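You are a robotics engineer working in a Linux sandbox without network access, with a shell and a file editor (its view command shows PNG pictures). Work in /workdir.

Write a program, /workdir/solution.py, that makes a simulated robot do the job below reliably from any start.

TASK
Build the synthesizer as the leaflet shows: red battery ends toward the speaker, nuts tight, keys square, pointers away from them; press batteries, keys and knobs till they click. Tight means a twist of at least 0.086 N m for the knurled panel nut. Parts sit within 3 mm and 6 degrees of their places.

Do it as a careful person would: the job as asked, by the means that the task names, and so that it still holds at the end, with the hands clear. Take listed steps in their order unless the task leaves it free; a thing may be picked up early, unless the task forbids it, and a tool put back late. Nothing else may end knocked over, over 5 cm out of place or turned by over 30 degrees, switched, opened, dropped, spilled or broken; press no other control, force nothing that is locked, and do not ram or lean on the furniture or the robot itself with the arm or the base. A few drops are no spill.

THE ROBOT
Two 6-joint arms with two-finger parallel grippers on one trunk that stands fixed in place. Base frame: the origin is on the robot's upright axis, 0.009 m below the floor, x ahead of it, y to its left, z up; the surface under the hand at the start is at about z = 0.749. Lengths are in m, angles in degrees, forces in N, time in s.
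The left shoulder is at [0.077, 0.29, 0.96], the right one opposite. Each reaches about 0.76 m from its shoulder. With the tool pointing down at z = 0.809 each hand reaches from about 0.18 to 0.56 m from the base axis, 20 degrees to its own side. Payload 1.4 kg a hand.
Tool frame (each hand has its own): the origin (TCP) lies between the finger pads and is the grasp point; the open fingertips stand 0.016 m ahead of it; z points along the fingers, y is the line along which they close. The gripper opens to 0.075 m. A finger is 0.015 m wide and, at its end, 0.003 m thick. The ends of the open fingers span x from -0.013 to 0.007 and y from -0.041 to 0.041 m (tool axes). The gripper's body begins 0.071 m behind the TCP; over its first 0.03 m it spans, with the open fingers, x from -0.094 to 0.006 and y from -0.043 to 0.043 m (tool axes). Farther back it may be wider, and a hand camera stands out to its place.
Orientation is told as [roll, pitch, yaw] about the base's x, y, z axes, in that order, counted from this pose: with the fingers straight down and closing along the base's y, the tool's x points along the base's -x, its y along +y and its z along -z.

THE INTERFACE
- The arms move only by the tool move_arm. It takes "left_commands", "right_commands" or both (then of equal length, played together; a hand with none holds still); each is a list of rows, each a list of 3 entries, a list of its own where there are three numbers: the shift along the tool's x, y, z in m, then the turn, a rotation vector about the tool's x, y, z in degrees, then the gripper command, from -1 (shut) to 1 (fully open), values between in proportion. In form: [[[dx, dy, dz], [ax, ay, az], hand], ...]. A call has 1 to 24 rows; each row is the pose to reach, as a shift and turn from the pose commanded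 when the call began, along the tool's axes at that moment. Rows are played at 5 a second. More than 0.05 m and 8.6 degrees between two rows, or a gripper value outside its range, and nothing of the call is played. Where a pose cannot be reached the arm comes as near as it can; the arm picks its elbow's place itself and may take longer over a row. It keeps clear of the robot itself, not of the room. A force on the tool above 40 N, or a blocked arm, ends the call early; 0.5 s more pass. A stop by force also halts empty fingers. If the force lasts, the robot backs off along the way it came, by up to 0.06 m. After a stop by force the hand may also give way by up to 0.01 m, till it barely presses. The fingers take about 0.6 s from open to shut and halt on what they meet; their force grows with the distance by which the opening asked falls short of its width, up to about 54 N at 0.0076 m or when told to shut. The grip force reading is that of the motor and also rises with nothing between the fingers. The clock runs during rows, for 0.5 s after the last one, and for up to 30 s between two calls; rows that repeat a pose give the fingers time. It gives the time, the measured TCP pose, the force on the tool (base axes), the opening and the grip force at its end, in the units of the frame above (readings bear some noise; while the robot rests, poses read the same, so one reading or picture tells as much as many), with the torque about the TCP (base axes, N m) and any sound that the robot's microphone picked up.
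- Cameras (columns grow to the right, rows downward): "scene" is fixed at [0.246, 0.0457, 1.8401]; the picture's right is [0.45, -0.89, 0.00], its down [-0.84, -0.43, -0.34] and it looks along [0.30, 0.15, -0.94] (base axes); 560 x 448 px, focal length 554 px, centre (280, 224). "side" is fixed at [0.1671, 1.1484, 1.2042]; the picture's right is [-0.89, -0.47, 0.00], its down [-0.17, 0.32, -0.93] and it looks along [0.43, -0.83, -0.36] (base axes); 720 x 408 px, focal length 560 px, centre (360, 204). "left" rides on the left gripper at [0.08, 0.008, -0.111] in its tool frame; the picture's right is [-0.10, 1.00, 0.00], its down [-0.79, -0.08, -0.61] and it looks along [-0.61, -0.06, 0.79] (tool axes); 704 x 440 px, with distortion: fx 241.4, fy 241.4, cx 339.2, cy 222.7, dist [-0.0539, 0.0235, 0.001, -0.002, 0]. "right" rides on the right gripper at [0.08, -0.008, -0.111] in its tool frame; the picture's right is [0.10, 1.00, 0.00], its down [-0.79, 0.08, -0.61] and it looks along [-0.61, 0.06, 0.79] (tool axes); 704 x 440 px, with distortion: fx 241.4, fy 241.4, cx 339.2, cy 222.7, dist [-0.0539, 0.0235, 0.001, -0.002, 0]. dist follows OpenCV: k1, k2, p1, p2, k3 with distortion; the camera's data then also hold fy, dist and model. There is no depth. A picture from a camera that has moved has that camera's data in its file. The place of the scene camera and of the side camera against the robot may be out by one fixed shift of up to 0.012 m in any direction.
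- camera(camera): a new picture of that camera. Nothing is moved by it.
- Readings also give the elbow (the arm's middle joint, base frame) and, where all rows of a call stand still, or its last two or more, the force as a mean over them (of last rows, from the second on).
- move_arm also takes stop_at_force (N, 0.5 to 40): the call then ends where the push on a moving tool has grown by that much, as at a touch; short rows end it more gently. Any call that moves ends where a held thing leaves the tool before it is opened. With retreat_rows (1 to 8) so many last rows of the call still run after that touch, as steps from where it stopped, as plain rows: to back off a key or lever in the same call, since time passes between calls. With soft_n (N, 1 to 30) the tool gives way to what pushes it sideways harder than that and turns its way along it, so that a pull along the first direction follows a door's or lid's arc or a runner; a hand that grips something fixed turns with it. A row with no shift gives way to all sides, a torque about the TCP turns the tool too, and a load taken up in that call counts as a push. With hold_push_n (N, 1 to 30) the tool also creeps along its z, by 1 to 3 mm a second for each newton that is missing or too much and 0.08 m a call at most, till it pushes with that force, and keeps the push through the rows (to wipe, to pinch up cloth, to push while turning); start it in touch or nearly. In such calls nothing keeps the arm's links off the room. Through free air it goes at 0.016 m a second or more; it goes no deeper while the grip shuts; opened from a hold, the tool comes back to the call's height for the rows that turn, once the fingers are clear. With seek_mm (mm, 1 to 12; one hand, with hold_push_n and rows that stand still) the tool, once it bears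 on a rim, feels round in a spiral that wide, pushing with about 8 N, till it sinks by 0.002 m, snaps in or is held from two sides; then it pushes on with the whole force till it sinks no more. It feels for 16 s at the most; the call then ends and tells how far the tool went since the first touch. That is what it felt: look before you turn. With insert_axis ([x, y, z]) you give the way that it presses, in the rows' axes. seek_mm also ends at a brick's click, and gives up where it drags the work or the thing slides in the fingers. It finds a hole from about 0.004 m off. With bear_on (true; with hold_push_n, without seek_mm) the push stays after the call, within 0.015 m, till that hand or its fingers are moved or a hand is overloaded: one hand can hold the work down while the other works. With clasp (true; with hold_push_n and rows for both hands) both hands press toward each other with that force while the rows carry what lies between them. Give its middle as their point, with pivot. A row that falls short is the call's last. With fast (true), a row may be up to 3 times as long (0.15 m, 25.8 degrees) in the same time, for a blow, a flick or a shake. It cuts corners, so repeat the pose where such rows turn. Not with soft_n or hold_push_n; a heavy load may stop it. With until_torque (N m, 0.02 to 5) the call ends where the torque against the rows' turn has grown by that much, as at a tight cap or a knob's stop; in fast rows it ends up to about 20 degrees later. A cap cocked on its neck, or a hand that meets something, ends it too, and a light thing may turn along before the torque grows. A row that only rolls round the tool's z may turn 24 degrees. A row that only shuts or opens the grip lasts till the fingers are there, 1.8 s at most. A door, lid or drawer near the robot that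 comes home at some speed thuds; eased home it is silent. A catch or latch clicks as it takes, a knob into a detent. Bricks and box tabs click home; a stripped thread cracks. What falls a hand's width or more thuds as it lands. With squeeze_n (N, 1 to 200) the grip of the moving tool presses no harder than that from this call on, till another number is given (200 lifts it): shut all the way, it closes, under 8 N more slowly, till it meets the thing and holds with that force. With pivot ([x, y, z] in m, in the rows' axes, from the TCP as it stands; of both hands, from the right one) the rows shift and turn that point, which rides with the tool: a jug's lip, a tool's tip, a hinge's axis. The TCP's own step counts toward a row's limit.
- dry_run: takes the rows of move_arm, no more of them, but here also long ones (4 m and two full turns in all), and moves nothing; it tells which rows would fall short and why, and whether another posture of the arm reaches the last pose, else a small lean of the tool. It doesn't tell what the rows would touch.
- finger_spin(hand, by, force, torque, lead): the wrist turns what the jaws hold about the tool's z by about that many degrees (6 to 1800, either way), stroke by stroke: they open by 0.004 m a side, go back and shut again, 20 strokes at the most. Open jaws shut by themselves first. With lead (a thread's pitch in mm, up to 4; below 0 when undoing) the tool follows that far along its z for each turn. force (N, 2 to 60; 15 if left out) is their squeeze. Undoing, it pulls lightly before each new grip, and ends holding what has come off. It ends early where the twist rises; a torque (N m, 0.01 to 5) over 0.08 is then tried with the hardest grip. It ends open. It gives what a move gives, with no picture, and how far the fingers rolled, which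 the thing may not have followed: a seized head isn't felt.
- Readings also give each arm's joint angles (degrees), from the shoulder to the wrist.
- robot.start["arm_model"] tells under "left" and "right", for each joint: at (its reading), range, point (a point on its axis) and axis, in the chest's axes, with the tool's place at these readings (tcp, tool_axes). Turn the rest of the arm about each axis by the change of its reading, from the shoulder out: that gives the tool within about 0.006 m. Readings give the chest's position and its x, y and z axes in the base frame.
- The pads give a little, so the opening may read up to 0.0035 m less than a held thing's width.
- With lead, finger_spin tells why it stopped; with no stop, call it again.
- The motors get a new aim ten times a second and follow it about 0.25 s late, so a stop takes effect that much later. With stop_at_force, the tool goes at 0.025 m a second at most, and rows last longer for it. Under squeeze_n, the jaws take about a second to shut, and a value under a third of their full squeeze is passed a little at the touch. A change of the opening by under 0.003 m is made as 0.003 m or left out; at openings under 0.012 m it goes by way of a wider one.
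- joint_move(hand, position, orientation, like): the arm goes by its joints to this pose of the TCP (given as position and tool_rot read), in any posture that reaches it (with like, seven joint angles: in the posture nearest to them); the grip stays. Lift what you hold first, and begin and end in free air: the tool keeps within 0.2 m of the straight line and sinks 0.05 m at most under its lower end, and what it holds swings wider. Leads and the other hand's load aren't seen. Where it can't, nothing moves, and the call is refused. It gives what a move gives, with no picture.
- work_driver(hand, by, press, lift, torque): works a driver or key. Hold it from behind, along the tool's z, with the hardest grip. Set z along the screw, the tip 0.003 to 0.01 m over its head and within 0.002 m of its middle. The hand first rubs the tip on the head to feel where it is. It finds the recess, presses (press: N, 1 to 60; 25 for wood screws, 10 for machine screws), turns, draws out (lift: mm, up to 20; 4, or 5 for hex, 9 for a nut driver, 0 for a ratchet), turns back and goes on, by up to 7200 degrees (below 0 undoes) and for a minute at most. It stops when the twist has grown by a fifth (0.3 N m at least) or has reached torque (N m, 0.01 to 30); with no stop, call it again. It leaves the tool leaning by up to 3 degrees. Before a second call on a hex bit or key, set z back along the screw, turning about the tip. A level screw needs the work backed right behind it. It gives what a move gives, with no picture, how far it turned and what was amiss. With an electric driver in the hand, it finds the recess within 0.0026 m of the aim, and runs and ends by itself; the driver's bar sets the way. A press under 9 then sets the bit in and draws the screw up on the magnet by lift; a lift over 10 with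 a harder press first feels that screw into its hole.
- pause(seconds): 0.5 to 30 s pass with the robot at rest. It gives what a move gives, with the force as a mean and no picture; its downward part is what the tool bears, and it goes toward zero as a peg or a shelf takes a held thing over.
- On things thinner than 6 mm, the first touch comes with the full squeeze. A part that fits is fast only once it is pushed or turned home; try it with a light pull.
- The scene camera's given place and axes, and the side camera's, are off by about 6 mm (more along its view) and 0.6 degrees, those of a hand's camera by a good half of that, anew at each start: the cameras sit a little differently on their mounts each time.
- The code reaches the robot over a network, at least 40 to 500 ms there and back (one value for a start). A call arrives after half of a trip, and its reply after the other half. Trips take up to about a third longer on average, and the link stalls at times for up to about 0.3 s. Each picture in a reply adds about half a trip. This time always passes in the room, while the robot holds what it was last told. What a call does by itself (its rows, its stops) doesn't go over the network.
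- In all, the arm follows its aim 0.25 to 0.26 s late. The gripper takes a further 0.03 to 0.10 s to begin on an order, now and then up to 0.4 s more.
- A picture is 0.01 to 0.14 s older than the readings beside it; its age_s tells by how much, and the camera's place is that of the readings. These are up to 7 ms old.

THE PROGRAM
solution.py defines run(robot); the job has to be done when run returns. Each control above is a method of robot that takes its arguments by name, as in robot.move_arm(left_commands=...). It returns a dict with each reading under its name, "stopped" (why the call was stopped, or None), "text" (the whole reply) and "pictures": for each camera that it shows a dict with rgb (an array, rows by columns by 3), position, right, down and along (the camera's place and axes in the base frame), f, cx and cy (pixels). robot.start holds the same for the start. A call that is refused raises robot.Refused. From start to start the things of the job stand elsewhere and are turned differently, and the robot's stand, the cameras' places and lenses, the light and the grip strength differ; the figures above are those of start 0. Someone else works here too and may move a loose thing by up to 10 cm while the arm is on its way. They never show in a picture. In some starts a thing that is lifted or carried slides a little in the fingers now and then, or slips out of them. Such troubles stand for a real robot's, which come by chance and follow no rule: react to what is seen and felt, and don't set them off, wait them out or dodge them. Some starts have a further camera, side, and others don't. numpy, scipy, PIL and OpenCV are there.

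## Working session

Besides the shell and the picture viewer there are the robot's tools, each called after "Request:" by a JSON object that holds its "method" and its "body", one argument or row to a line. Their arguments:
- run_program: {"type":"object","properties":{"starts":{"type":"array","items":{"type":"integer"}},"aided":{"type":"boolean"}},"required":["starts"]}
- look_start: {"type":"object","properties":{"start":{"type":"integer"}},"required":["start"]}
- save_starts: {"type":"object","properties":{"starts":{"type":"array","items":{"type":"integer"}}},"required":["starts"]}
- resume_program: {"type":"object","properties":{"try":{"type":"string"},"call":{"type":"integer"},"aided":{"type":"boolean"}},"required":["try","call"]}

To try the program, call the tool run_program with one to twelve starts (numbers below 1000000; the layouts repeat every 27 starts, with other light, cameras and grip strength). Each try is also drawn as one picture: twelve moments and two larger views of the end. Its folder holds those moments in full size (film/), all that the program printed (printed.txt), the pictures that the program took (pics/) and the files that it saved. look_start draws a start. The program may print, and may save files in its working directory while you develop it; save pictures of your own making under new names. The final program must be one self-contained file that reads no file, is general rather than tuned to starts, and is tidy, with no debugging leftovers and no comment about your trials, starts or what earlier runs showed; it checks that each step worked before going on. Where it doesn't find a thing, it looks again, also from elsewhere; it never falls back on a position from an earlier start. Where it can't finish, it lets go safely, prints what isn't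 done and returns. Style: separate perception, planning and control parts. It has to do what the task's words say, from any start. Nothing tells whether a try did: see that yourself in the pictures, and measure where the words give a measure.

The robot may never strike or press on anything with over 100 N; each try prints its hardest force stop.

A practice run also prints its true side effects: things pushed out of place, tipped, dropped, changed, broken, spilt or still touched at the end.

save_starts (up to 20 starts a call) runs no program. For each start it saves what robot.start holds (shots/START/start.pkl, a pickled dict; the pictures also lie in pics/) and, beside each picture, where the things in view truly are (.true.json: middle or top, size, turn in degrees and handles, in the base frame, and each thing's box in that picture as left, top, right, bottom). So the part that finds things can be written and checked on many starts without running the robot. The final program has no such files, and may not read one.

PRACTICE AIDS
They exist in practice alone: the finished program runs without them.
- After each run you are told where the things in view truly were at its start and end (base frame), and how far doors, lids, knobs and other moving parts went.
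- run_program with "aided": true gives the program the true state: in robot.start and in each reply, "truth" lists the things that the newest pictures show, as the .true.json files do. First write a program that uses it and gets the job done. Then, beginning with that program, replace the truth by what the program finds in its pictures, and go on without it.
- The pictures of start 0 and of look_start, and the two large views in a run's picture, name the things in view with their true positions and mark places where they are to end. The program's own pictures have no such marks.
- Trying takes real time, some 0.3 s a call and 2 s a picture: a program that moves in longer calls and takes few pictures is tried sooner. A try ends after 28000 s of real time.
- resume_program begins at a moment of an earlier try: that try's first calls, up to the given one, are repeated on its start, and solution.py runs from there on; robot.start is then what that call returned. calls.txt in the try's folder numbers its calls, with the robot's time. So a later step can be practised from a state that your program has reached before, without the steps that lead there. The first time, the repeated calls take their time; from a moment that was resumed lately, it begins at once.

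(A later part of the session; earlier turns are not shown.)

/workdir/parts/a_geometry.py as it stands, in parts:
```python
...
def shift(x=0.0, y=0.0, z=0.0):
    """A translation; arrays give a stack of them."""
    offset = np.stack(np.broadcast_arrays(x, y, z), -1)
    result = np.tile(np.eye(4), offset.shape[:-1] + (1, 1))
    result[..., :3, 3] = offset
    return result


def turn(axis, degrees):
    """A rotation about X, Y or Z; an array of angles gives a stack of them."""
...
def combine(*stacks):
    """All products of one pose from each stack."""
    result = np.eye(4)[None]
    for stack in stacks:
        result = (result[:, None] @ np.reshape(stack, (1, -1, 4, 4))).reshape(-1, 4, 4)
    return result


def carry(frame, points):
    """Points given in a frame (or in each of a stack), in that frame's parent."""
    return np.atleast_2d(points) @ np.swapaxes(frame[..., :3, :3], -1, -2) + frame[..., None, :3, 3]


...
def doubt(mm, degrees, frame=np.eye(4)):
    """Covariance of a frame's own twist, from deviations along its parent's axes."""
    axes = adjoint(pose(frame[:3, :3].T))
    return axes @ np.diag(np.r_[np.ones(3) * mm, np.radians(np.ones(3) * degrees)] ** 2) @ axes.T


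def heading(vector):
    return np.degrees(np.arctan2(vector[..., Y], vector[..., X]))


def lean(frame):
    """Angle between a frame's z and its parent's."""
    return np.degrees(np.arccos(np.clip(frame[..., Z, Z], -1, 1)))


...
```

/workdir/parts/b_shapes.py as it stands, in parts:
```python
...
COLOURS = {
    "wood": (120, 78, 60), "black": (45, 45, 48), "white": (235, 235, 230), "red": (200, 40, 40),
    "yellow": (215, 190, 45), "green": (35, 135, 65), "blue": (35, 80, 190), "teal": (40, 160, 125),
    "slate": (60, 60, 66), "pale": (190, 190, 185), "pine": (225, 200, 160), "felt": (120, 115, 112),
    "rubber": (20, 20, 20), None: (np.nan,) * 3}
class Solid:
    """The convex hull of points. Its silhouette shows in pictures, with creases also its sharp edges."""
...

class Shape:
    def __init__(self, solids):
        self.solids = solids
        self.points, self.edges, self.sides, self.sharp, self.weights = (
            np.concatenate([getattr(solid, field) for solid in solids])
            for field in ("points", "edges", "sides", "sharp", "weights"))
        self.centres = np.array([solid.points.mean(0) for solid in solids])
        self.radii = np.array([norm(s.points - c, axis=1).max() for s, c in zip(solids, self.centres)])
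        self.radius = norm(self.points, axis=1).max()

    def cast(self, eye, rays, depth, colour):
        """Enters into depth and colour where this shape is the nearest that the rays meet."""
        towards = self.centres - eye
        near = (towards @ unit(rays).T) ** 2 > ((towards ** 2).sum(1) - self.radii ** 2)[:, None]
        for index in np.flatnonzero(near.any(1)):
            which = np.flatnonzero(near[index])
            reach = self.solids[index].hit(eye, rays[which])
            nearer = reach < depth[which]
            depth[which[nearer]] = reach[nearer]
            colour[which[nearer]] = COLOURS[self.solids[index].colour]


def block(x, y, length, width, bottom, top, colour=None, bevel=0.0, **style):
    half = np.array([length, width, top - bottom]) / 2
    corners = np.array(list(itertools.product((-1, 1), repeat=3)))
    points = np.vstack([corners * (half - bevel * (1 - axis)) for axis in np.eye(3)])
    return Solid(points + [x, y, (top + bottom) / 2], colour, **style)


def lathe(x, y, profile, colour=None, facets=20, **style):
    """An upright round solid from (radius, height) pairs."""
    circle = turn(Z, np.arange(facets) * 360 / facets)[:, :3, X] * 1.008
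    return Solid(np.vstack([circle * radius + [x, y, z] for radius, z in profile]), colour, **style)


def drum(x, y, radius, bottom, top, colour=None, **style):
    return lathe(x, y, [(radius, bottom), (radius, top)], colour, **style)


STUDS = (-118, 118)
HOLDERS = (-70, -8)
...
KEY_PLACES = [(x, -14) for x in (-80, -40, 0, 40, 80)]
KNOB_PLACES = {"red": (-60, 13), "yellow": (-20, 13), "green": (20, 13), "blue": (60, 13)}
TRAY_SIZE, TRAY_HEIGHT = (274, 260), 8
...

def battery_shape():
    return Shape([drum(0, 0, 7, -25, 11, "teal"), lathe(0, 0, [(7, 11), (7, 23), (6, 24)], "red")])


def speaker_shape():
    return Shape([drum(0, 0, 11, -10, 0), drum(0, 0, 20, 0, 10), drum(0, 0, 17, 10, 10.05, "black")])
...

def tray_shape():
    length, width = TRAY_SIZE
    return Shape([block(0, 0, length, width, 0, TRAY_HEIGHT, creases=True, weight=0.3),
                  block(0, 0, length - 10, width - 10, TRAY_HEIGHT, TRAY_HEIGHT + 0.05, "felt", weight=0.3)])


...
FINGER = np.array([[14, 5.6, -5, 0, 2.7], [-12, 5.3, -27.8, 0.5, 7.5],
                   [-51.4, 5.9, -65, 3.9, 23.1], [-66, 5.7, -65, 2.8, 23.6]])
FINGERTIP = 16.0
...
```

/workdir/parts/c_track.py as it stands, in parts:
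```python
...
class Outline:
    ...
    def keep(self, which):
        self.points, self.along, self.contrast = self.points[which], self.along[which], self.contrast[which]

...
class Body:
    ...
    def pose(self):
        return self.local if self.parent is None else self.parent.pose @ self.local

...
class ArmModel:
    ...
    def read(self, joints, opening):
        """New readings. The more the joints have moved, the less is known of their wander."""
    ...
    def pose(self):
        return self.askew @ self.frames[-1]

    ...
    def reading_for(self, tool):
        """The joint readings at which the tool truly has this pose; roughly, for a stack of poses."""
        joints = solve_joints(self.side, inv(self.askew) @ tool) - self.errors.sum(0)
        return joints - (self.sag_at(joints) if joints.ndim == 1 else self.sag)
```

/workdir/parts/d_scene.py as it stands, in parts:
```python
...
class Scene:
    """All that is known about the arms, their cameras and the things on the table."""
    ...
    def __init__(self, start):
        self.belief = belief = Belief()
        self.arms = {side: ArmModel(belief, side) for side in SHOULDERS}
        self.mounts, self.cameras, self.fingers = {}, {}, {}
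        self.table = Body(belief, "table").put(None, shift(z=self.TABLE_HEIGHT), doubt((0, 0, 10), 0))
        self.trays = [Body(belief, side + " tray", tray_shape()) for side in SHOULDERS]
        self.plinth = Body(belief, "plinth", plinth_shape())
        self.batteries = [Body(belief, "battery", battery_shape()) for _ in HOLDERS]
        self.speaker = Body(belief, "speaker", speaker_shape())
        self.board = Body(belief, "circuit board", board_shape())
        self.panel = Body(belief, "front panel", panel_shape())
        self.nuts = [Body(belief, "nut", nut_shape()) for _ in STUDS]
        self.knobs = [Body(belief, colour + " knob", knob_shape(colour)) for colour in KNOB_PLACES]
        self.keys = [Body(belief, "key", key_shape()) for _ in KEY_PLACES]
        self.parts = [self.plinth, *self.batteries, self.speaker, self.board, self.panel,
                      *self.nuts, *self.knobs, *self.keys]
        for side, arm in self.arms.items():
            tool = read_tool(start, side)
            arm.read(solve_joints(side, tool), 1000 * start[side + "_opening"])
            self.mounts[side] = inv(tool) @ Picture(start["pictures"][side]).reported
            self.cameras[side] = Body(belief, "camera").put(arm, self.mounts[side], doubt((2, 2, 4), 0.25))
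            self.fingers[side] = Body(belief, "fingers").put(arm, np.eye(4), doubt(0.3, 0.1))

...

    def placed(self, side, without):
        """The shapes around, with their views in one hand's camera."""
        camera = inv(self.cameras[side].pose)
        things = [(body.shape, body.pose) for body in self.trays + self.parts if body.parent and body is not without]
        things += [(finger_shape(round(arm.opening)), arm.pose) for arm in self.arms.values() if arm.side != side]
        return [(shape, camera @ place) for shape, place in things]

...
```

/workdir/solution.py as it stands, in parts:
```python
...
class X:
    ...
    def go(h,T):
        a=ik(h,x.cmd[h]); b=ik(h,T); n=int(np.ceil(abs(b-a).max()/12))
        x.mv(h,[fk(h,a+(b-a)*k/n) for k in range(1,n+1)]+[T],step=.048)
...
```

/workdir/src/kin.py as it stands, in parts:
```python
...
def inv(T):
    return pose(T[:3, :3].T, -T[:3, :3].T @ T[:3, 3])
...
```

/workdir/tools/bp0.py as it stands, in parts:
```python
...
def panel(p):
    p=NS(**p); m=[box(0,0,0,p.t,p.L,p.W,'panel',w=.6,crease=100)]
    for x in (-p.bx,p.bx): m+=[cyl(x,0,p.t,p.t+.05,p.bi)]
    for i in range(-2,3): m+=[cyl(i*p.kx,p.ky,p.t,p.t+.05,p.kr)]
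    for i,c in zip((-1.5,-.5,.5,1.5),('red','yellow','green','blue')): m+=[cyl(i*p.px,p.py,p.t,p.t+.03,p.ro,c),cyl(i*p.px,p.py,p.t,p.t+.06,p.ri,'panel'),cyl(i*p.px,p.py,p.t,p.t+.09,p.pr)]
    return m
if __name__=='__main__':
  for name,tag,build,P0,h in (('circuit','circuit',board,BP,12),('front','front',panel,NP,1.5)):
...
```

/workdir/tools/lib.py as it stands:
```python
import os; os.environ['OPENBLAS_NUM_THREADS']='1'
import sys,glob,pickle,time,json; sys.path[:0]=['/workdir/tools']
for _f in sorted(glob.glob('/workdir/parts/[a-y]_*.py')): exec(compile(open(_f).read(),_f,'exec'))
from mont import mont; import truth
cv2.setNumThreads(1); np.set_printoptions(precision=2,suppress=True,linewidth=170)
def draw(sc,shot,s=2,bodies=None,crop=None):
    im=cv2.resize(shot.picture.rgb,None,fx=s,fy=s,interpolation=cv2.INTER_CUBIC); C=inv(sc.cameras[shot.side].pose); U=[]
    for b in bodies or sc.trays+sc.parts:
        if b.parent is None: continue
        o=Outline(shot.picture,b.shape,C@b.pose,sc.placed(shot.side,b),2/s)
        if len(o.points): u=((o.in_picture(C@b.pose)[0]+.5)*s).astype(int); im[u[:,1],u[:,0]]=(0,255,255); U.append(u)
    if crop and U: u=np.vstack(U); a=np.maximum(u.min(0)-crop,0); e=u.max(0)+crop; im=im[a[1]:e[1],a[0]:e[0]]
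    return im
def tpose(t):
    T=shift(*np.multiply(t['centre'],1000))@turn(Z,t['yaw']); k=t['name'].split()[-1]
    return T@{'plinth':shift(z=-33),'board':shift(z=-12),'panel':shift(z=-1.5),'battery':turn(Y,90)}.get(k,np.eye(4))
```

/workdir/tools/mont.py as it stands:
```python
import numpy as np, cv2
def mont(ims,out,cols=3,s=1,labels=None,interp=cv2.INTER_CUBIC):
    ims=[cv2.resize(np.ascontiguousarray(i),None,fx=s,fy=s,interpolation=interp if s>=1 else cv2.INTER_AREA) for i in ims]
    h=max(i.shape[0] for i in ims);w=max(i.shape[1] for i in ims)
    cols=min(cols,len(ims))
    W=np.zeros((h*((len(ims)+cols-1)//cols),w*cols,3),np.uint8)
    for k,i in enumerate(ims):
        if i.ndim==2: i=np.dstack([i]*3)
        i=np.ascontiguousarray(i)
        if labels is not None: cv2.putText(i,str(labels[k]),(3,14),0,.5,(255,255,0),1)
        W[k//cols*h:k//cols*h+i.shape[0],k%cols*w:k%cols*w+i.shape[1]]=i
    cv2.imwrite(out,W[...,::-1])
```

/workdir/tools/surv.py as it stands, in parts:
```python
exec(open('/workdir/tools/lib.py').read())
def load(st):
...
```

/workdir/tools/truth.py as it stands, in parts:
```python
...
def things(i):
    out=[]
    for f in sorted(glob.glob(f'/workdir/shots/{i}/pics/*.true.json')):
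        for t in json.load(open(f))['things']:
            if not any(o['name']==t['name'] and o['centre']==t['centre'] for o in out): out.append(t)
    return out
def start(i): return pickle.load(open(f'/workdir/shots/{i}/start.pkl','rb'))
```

View /workdir/v/edge.png

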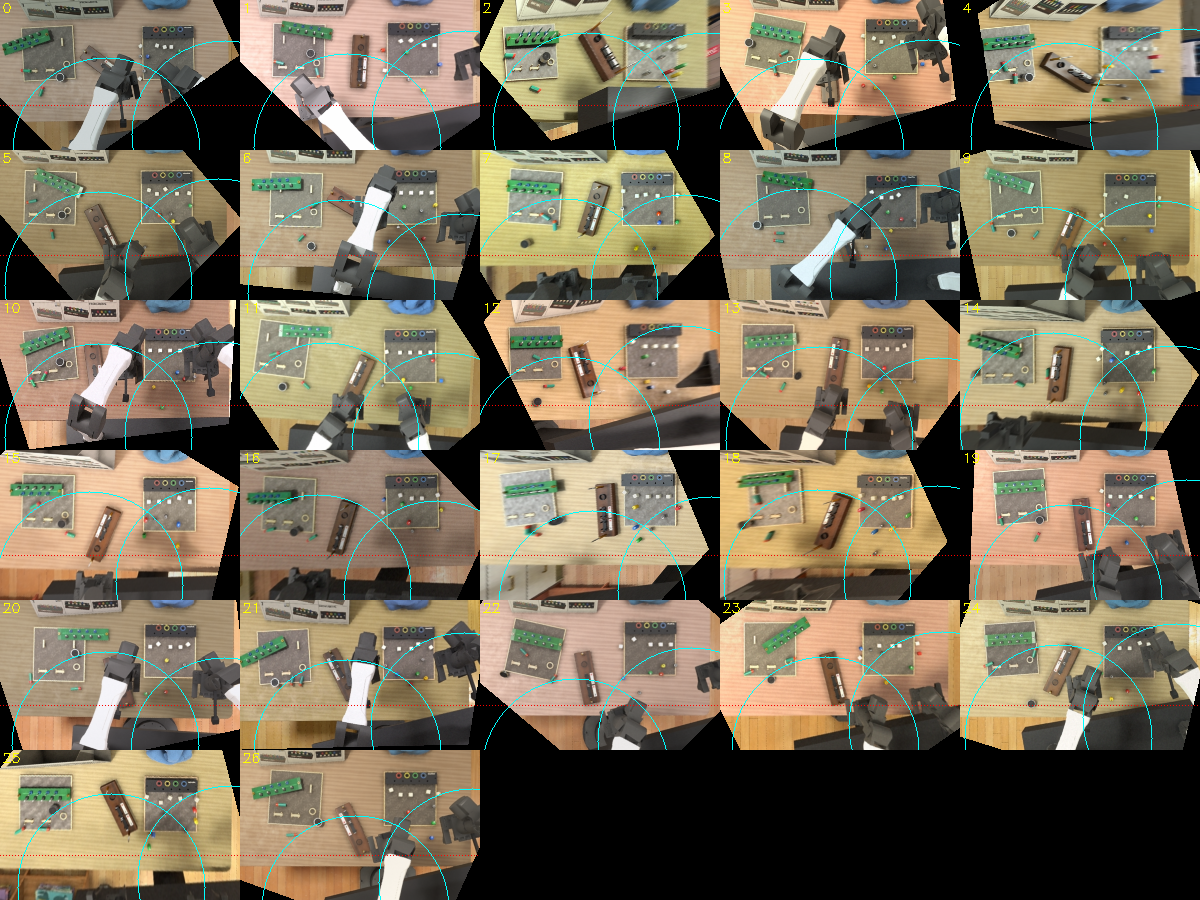

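```bash
cd /workdir && python - <<'EOF'
import re
p='parts/b_shapes.py'; s=open(p).read()
s=s.replace('''def battery_shape():
    return Shape([drum(0, 0, 7, -25, 11, "teal"), lathe(0, 0, [(7, 11), (7, 23), (6, 24)], "red")])
''','''def battery_shape():
    """It lies along x, the red end ahead."""
    standing = [drum(0, 0, 7, -25, 11, "teal"), lathe(0, 0, [(7, 11), (7, 23), (6, 24)], "red")]
    return Shape([Solid(carry(turn(Y, 90), solid.points), solid.colour) for solid in standing])
''')
s=s.replace('''def tray_shape():
    length, width = TRAY_SIZE
    return Shape([block(0, 0, length, width, 0, TRAY_HEIGHT, creases=True, weight=0.3),
                  block(0, 0, length - 10, width - 10, TRAY_HEIGHT, TRAY_HEIGHT + 0.05, "felt", weight=0.3)])
''','''def tray_shape(side):
    (length, width), floor = TRAY_SIZE, TRAY_HEIGHT
    solids = [block(0, 0, length, width, 0, floor, creases=True, weight=0.3),
              block(0, 0, length - 10, width - 10, floor, floor + 0.05, "felt", weight=0.3)]
    solids += [block(47 if side == "left" else 95, y, 40, 8, floor, 20 if side == "left" else 18, "pine", weight=0.5)
               for y in (-75, 75)]
    if side == "left":
        solids += [drum(-62, -90, 17, floor, 12, "pine", weight=0.5), drum(-62, -90, 12, 12, 12.05, weight=0.5)]
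        for y in (78, -7):
            solids += [block(-87.5, y, 12.5, 44, floor, 12, "pine", weight=0.5)]
            solids += [block(-87.5 + a, y + b, 3, 6, floor, 20, "pine", weight=0.3) for a in (-9, 9) for b in (-17, 17)]
    return Shape(solids)
''')
s=s.replace('''            colour[which[nearer]] = COLOURS[self.solids[index].colour]
''','''            colour[which[nearer]] = COLOURS[self.solids[index].colour]

    def distance(self, points, most):
        """About how far each point lies outside the shape, up to most; below zero inside it."""
        result = np.full(len(points), float(most))
        near = np.flatnonzero(in_bounds(points, self.points, most))
        nearby = points[near]
        for solid in self.solids if len(near) else []:
            which = near[in_bounds(nearby, solid.points, most)]
            result[which] = np.minimum(result[which], (points[which] @ solid.planes[:, :3].T + solid.planes[:, 3]).max(1))
        return result
''')
s=s.replace('''class Shape:
''','''def in_bounds(points, cloud, margin):
    return ((points > cloud.min(0) - margin) & (points < cloud.max(0) + margin)).all(1)


class Shape:
''')
s+='''

def hand_points(openings):
    """Points all over the gripper and its camera for each opening, and the room that each point should keep."""
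    heights = np.array([FINGERTIP, 13, 9, 5, 0, -6, -13, -22, -33, -46])
    front, back, inner, outer = (np.interp(-heights, -FINGER[:, 0], column) for column in FINGER.T[1:])
    edges = ((front, inner), (back, inner), (front, outer), (back, 0.7 * outer), ((front + back) / 2, 0.9 * outer))
    finger = np.vstack([np.c_[x, y, heights] for x, y in edges]) + np.multiply.outer(openings, [[0, 0.5, 0]])
    rest = np.array([*itertools.product((-94, -65, 6), (-43, 0, 43), [-71]), (55, 0, -118),
                     *itertools.product((74, 102), (-20, 0, 20), [-108])])
    points = np.concatenate([finger, finger * [1, -1, 1], np.broadcast_to(rest, finger.shape[:-2] + rest.shape)], -2)
    return points, 0.03 * (FINGERTIP - points[..., Z])
'''
open(p,'w').write(s)
p='parts/d_scene.py'; s=open(p).read()
s=s.replace('tray_shape())','tray_shape(side))')
s=s.replace('''        things = [(body.shape, body.pose) for body in self.trays + self.parts if body.parent and body is not without]
''','''        things = [(body.shape, body.pose) for body in self.known(without)]
''')
s=s.replace('''    def placed(self''','''    def known(self, without=None):
        return [body for body in self.trays + self.parts if body.parent and body is not without]

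    def floor(self, points):
        """The height of the table or tray under each point."""
        height = np.full(len(points), self.table.pose[Z, 3])
        for tray in self.trays:
            if tray.parent:
                height += TRAY_HEIGHT * (2 * abs(carry(inv(tray.pose), points)[:, :2]) < TRAY_SIZE).all(1)
        return height

    def placed(self''')
open(p,'w').write(s)
EOF
cat > parts/f_plan.py <<'EOF'
# =============================================================================
# Planning: which hand takes a part how, and whether it is set down on the way
# =============================================================================

JOINT_LOW, JOINT_HIGH = np.array([-100, -60, 27, -86, -86, -115]), np.array([100, 112, 160, 86, 86, 115])
CHEST_FRONT = 168
TABLE_BEFORE_TRAYS = 150
JAW_PLAY = 12
HOVER = 35

# grips: tool poses in the part's frame; eased: the same, no flatter than the table allows.
Grasps = namedtuple("Grasps", "grips eased width opening cost")
Move = namedtuple("Move", "cost side grasp goal final")


def pinches(places, width, cost=0.0, steepest=50, overlap=4.5, play=JAW_PLAY):
    """Grasps that close along the y of each place, from all tilts about that line."""
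    tilts = np.arange(-steepest, steepest + 1, 5 if steepest <= 60 else 10)
    grips, eased = (combine(places, turn(Y, angles), FINGERS_DOWN, shift(z=overlap - FINGERTIP))
                    for angles in (tilts, tilts if steepest <= 60 else tilts.clip(-38, 38)))
    cost = np.add.outer(np.broadcast_to(cost, len(places)), (abs(tilts) - 45).clip(0) / 10).ravel()
    return Grasps(grips, eased, np.full(len(grips), width), np.full(len(grips), min(width + play, 75)), cost)


@functools.cache
def grasps_for(kind):
    round_about, square, both_ways = (turn(Z, np.arange(0, 360, step)) for step in (15, 90, 180))
    if kind == "plinth":
        families = [pinches(combine(shift(HOLDERS[1] + 17, 0, 28.5), both_ways), 21, steepest=30)]
    elif kind == "battery":
        rolls = np.arange(-30, 31, 10)
        families = [pinches(combine(turn(X, rolls), shift(z=1), both_ways), 14, np.repeat(abs(rolls) / 15, 2)),
                    pinches(combine(shift(z=1), turn(Z, [90, 270])), 50, 3)]
    elif kind == "board":
        switches = combine(shift([-40, 0, 40], -14, 8.5), square)
        stems = combine(shift(*np.transpose(KEY_PLACES + list(KNOB_PLACES.values())), 17), round_about)
        families = [pinches(switches, 13.4, abs(switches[:, X, 3]) / 30, 55),
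                    pinches(stems, 6, 3 + abs(stems[:, X, 3]) / 15, 55, play=16)]
    elif kind == "panel":
        rolled = [shift(y=29 * np.sign(roll)) @ turn(X, roll) @ shift(y=-29 * np.sign(roll)) for roll in range(-8, 9, 4)]
        places = combine(shift(np.arange(-100, 101, 20), 0, 3), rolled, both_ways)
        families = [pinches(places, 58, (places[:, X, 3] / 40) ** 2 + lean(places) / 4, 40)]
    elif kind == "speaker":
        families = [pinches(combine(shift(z=6), round_about), 40, steepest=140)]
    else:
        families = [pinches(combine(shift(z=2), square if kind == "key" else round_about), 17.5, steepest=140)]
    return Grasps(*(np.concatenate(field) for field in zip(*families)))


def pick_out(grasps, which):
    return Grasps(*(field[which] for field in grasps))


class Planner:
    RELAY_COST = 2.0

    def __init__(self, scene):
        self.scene = scene

    def strain(self, side, tools):
        """How near tool poses bring an arm to its limits; inf where it can't go."""
        joints = self.scene.arms[side].reading_for(tools)
        room = np.nan_to_num(np.minimum(joints - JOINT_LOW, JOINT_HIGH - joints), nan=-1)
        hindmost = carry(tools, [[102, 0, -136], [-94, 0, -71], [-44, 0, -166]])[..., X].min(-1)
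        return np.where((room.min(-1) > 0) & (hindmost > CHEST_FRONT), np.exp(-room.clip(0) / 10).sum(-1), np.inf)

    def crowding(self, tools, openings, without):
        """How near the open hand comes to things at these poses; very high where it would meet them."""
        points, room = hand_points(openings)
        points = carry(tools, points).reshape(-1, 3)
        gap = np.minimum(points[:, Z] - self.scene.table.pose[Z, 3], 12)
        for body in self.scene.known(without):
            near = np.flatnonzero(in_bounds(points, carry(body.pose, body.shape.points), 12))
            gap[near] = np.minimum(gap[near], body.shape.distance(carry(inv(body.pose), points[near]), 12))
        gap = gap.reshape(room.shape) - room
        return 0.05 * np.exp(-gap.clip(0) / 2).sum(1) + 10 * (0.3 - gap.min(1)).clip(0)

    def effort(self, side, places, grips, openings, without, steep):
        """The cost of holding a part with each grip (columns) at each place (rows)."""
        tools = combine(places, grips)
        cost = self.strain(side, tools) + (np.degrees(np.arccos(-tools[:, Z, Z].clip(-1, 1))) / steep) ** 2
        cost[tools[:, Z, Z] > -0.5] = np.inf
        able = np.isfinite(cost)
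        cost[able] += self.crowding(tools[able], np.resize(openings, len(tools))[able], without)
        return cost.reshape(-1, len(grips))

    def free_room(self, without):
        """A function that tells how far points lie from the nearest thing, tray rim or edge of the table."""
        cell, corner = 4, SEARCHED[0]

        def cells(points):
            return np.rint((points[..., :2] - corner) / cell).astype(np.int32)

        free = np.zeros(cells(SEARCHED[1])[::-1], np.uint8)
        rims = [carry(tray.pose @ shift(-ahead), tray.shape.solids[0].points)
                for ahead in (0, TABLE_BEFORE_TRAYS) for tray in self.scene.trays if tray.parent]
        cv2.fillConvexPoly(free, cv2.convexHull(cells(np.vstack(rims))), 1)
        for body in self.scene.known(without):
            for solid in body.shape.solids:
                is_floor = body.kind == "tray" and solid.colour != "pine"
                cv2.drawContours(free, [cv2.convexHull(cells(carry(body.pose, solid.points)))], 0, 0, 1 if is_floor else -1)
        room = cell * cv2.distanceTransform(np.pad(free[1:-1, 1:-1], 1), cv2.DIST_L2, 3).T
        return lambda points: room[tuple(np.moveaxis(cells(points).clip(0, np.subtract(room.shape, 1)), -1, 0))]

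    def spots(self, part, yaw, room):
        """Upright poses all over the table for a part with this yaw, and the room that each has around it."""
        x, y = np.mgrid[220:560:12, -420:620:12].reshape(2, -1)
        low, high = part.shape.points.min(0), part.shape.points.max(0)
        places = shift(x, y, self.scene.floor(np.c_[x, y, 0 * x]) - low[Z]) @ turn(Z, yaw)
        footprint = itertools.product(*(np.linspace(a, b, 2 + int((b - a) / 25)) for a, b in zip(low[:2], high)), [0])
        return places, room(carry(places, list(footprint))).min(1)

    def stations(self, part):
        """Free poses to set a part down at, before either arm and between the two."""
        room, result = self.free_room(part), []
        for yaw in range(0, 360, 30):
            places, margin = self.spots(part, yaw, room)
            for wish in ((300, 0), (400, 300), (400, -300)):
                cost = norm(places[:, :2, 3] - wish, axis=1) + 4 * (45 - margin).clip(0) + 1000 * (margin < 16)
                result += [places[cost.argmin()]] * int(cost.min() < 1000)
        return np.array(result)

    def work_places(self):
        """Poses for the plinth, best first, at which both hands reach its parts and can stand over its studs."""
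        plinth = self.scene.plinth
        room, options = self.free_room(plinth), []
        for yaw in range(-135, -44, 15):
            places, margin = self.spots(plinth, yaw, room)
            marks = carry(places, [[STUDS[0], 0, 0], [STUDS[1], 0, 0], [0, 0, 0]])[..., :2]
            left, right = (norm(marks - shoulder[:2], axis=2) for shoulder in SHOULDERS.values())
            cost = (10 * (np.minimum(left, right) - 420).clip(0).sum(1) + 3 * (left[:, 2] - 400).clip(0) + right[:, 2]
                    + 10 * (290 - marks[..., X]).clip(0).sum(1) + 6 * (45 - margin).clip(0) + 1000 * (margin < 16))
            options.append((cost.min() + 2 * abs(yaw + 90), places[cost.argmin()]))
        options.sort(key=lambda option: option[0])
        return np.array([place for cost, place in options if cost < options[0][0] + 40])

    def next_move(self, part, goals, shunned=()):
        """The cheapest way to bring a part to one of its goals, or else to a station from which that is easier."""
        grasps = grasps_for(part.kind)
        take, seat, moves = {}, {}, []
        for side in SHOULDERS:
            take[side] = self.effort(side, part.pose, grasps.grips, grasps.opening, None, 45)[0] + grasps.cost
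            for tool in shunned:
                take[side] += 4 * np.exp(-3 * ((part.pose @ grasps.grips - tool)[:, :3, :3] ** 2).sum((1, 2)))
            seat[side] = self.effort(side, goals, grasps.grips, grasps.opening - 4, part, 22)
            moves.append(self.cheapest(side, grasps, goals, take[side] + seat[side], True))
        if min(move.cost for move in moves) > self.RELAY_COST + 1:
            stations = self.stations(part)
            onward = np.full(len(stations), 30.0)
            for side in SHOULDERS:
                finish = seat[side].min(0) + grasps.cost
                best = np.argsort(finish)[:40]
                retake = self.effort(side, stations, grasps.grips[best], grasps.opening[best], part, 45)
                onward = np.minimum(onward, (retake + finish[best]).min(1))
            for side in SHOULDERS:
                best = np.argsort(take[side])[:40]
                lay = self.effort(side, stations, grasps.eased[best], grasps.opening[best], part, 60)
                total = take[side][best] + lay + onward[:, None] + self.RELAY_COST
                moves.append(self.cheapest(side, pick_out(grasps, best), stations, total, False))
        return min(moves, key=lambda move: move.cost)

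    @staticmethod
    def cheapest(side, grasps, places, cost, final):
        place, grasp = np.unravel_index(cost.argmin(), cost.shape)
        return Move(cost[place, grasp], side, pick_out(grasps, grasp), places[place], final)
EOF
cat > tools/plan0.py <<'EOF'
exec(open('/workdir/tools/lib.py').read())
def scene_from_truth(i):
    sc=Scene(truth.start(i)); th=truth.things(i); z=tpose(th[[t['name'] for t in th].index('synthesizer plinth')])[2,3]
    sc.table.local=shift(z=z)
    for t in th:
        for b in sc.parts:
            if b.parent is None and b.name in t['name']: b.put(sc.table,shift(z=-z)@tpose(t),doubt(1,1)); break
    sc.trays[1].put(sc.table,sc.panel.local@turn(Z,90)@shift(-95.5,0,-18),doubt(1,1)); sc.trays[0].put(sc.table,sc.trays[1].local@shift(0,590),doubt(1,1))
    return sc
def say(sc,b,m):
    T=b.pose@m.grasp.grips; p=(m.grasp.grips@[0,0,12,1])[:2]
    return f"{m.side[0]}{'F' if m.final else 'r'} {m.cost:.1f} t{180-lean(T):.0f}"+(f" w{m.grasp.width:.0f} x{p[0]:.0f}" if b.kind in('board','panel') else '')
if __name__=='__main__':
  for i in map(int,sys.argv[1:]):
    sc=scene_from_truth(i); pl=Planner(sc); t0=time.time(); out=[]
    m=pl.next_move(sc.plinth,pl.work_places()); out.append(f'{m.goal[:2,3].round()} {heading(m.goal[:,0]):.0f} '+say(sc,sc.plinth,m)); sc.plinth.local=inv(sc.table.pose)@m.goal
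    RO=turn(Z,np.arange(0,360,15))
    for b,seat,sym in [(sc.board,shift(z=41),np.eye(4)),(sc.panel,shift(z=53),np.eye(4)),(sc.nuts[0],shift(-118,0,66),RO),(sc.knobs[0],shift(-60,13,64),np.eye(4)),(sc.keys[0],shift(0,-14,62),RO[::6])]:
        if b.parent is None: continue
        m=pl.next_move(b,combine(sc.plinth.pose,seat,sym)); out.append(b.kind[:2]+':'+say(sc,b,m)); b.put(sc.plinth,seat,doubt(1,1))
    print(i,' | '.join(out),f'{time.time()-t0:.0f}s',flush=True)
EOF
sed -i "s/,'battery':turn(Y,90)//" tools/lib.py
python tools/plan0.py $(seq 0 26)
```

```text
0 [340. 156.] -105 lF 0.3 t0 | bo:lr 8.5 t45 w6 x-20 | pa:rF 4.4 t30 w58 x20 | nu:lF 0.2 t0 | kn:lF 0.2 t0 | ke:rF 1.5 t20 2s
1 [328. 180.] -105 lF 0.3 t0 | bo:lF 6.2 t30 w6 x-0 | pa:rF 1.7 t20 w58 x20 | nu:lF 1.2 t10 | kn:lF 0.4 t0 | ke:rF 1.5 t20 2s
2 [292. 276.] -90 lF 0.3 t0 | bo:lF 1.0 t5 w13 x-0 | pa:lF 2.2 t15 w58 x-20 | nu:lF 0.2 t0 | kn:lF 0.4 t0 | ke:lF 0.5 t0 1s
3 [364. 168.] -90 lF 0.7 t5 | bo:lF 2.5 t25 w13 x0 | pa:rF 2.6 t25 w58 x20 | nu:lF 0.6 t0 | kn:lF 0.2 t0 | ke:rF 3.8 t30 2s
4 [328. 264.] -75 lF 0.2 t0 | bo:lF 1.4 t10 w13 x-0 | pa:rF 4.6 t35 w58 x40 | nu:lF 0.2 t0 | kn:rr 2.4 t0 | ke:lF 0.3 t0 2s
5 [292. 216.] -90 lF 0.3 t0 | bo:lF 1.6 t15 w13 x0 | pa:rF 1.7 t20 w58 x20 | nu:lF 0.5 t0 | kn:lF 0.3 t0 | ke:lF 1.1 t10 2s
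6 [340.  84.] -90 lF 0.2 t0 | bo:lF 3.8 t25 w13 x40 | pa:lF inf t41 w58 x-100 | nu:lF 0.2 t0 | kn:lF 0.3 t0 | ke:lF 1.3 t10 2s
7 [304.  96.] -90 lF 0.3 t5 | bo:lF 0.9 t5 w13 x-0 | pa:rF 3.7 t20 w58 x20 | nu:lF 0.5 t0 | kn:rF 1.0 t0 | ke:rF 2.1 t20 2s
8 [292. 156.] -90 lF 0.2 t0 | bo:lF 0.8 t5 w13 x-0 | pa:rF 1.0 t10 w58 x20 | nu:rr 2.5 t0 | kn:rr 2.4 t0 | ke:lF 0.7 t10 2s
9 [340. 132.] -90 lF 1.1 t5 | bo:lF 3.8 t25 w13 x40 | pa:rF 41.3 t36 w58 x20 | nu:rr 2.7 t10 | kn:lF 0.2 t0 | ke:lF 0.5 t0 2s
10 [292. 228.] -90 lF 0.3 t0 | bo:lr 3.2 t20 w13 x0 | pa:rF 4.2 t25 w58 x20 | nu:lF 2.8 t30 | kn:lF 1.1 t10 | ke:lF 1.2 t10 2s
11 [352. 168.] -120 lr 2.4 t0 | bo:lF 1.5 t15 w13 x0 | pa:lF 12.3 t35 w58 x-100 | nu:lF 0.4 t0 | kn:rr 2.4 t0 | ke:lF 1.6 t20 2s
12 [316. 108.] -105 lF 0.6 t0 | bo:lr 3.2 t20 w13 x0 | pa:rF 0.5 t10 w58 x-0 | nu:lF 1.8 t20 | kn:lF 0.4 t0 | ke:rF 0.6 t0 2s
13 [316. 228.] -90 lF 0.5 t0 | bo:lr 3.3 t25 w13 x-0 | pa:lF 37.7 t26 w58 x-100 | nu:lF 2.5 t20 | kn:lF 0.5 t0 | ke:lF 1.3 t10 2s
14 [376. 228.] -135 lF 0.2 t0 | bo:lr 3.5 t15 w13 x0 | pa:rF 5.5 t35 w58 x20 | nu:lF 0.2 t0 | kn:lF 0.3 t0 | ke:lF 0.4 t0 2s
15 [292. 180.] -90 lF 0.8 t5 | bo:lF 2.7 t20 w13 x0 | pa:rF 1.7 t15 w58 x20 | nu:lF 0.9 t10 | kn:lF 0.3 t0 | ke:rF 1.5 t20 2s
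16 [304.  36.] -90 lF 0.2 t0 | bo:lF 1.0 t5 w13 x-0 | pa:rF 41.3 t36 w58 x20 | nu:rF 0.9 t0 | kn:rF 0.4 t0 | ke:lr 5.7 t40 2s
17 [388. 264.] -90 lF 0.5 t5 | bo:lr 6.5 t35 w6 x-0 | pa:rF 41.3 t26 w58 x100 | nu:lF 0.3 t0 | kn:rr 2.4 t0 | ke:lF 2.9 t30 2s
18 [292. 228.] -90 lF 0.6 t0 | bo:lr 3.4 t25 w13 x-0 | pa:rF 2.1 t20 w58 x20 | nu:lF 0.3 t0 | kn:lF 0.3 t0 | ke:lF 0.9 t10 2s
19 [352. 216.] -90 lF 0.2 t0 | bo:lF 3.7 t25 w13 x40 | pa:rF 2.4 t25 w58 x20 | nu:lF 0.5 t0 | kn:lF 0.5 t0 | ke:lF 1.4 t10 2s
20 [400. 276.] -120 lF 0.2 t0 | bo:lF 1.5 t20 w13 x0 | pa:lF inf t41 w58 x-100 | nu:lF 1.5 t20 | kn:lF 0.2 t0 | ke:lF 1.2 t10 1s
21 [328.  84.] -105 lF 0.7 t5 | bo:lr 7.0 t45 w6 x-0 | pa:rF 1.8 t20 w58 x20 | nu:lF 0.3 t0 | kn:lF 0.3 t0 | ke:rF 1.9 t20 2s
22 [412.  72.] -105 lF 0.4 t5 | bo:lr 7.7 t45 w6 x-0 | pa:rF 29.6 t13 w58 x100 | nu:rr 3.6 t0 | kn:rF 2.5 t20 | ke:rF 3.0 t30 2s
23 [376. 204.] -90 lF 0.2 t0 | bo:lF 2.5 t25 w13 x0 | pa:rF 2.7 t25 w58 x20 | nu:lF 1.5 t20 | kn:rr 2.3 t0 | ke:lF 14.9 t30 2s
24 [304. 204.] -90 lF 0.6 t5 | bo:lF 1.2 t10 w13 x-0 | pa:rF 1.6 t20 w58 x20 | nu:lF 0.2 t0 | kn:lF 0.4 t0 | ke:lF 1.5 t20 2s
25 [304. 288.] -90 lF 0.4 t0 | bo:lF 3.0 t10 w13 x40 | pa:rF 4.1 t35 w58 x20 | nu:lF 0.3 t0 | kn:lF 2.7 t20 | ke:lF 0.7 t0 2s
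26 [328.  12.] -105 lF 1.4 t10 | bo:lr 10.8 t50 w6 x40 | pa:rF 4.8 t30 w58 x20 | nu:lF 0.2 t0 | kn:rF 0.5 t10 | ke:rF 3.6 t30 2s
```

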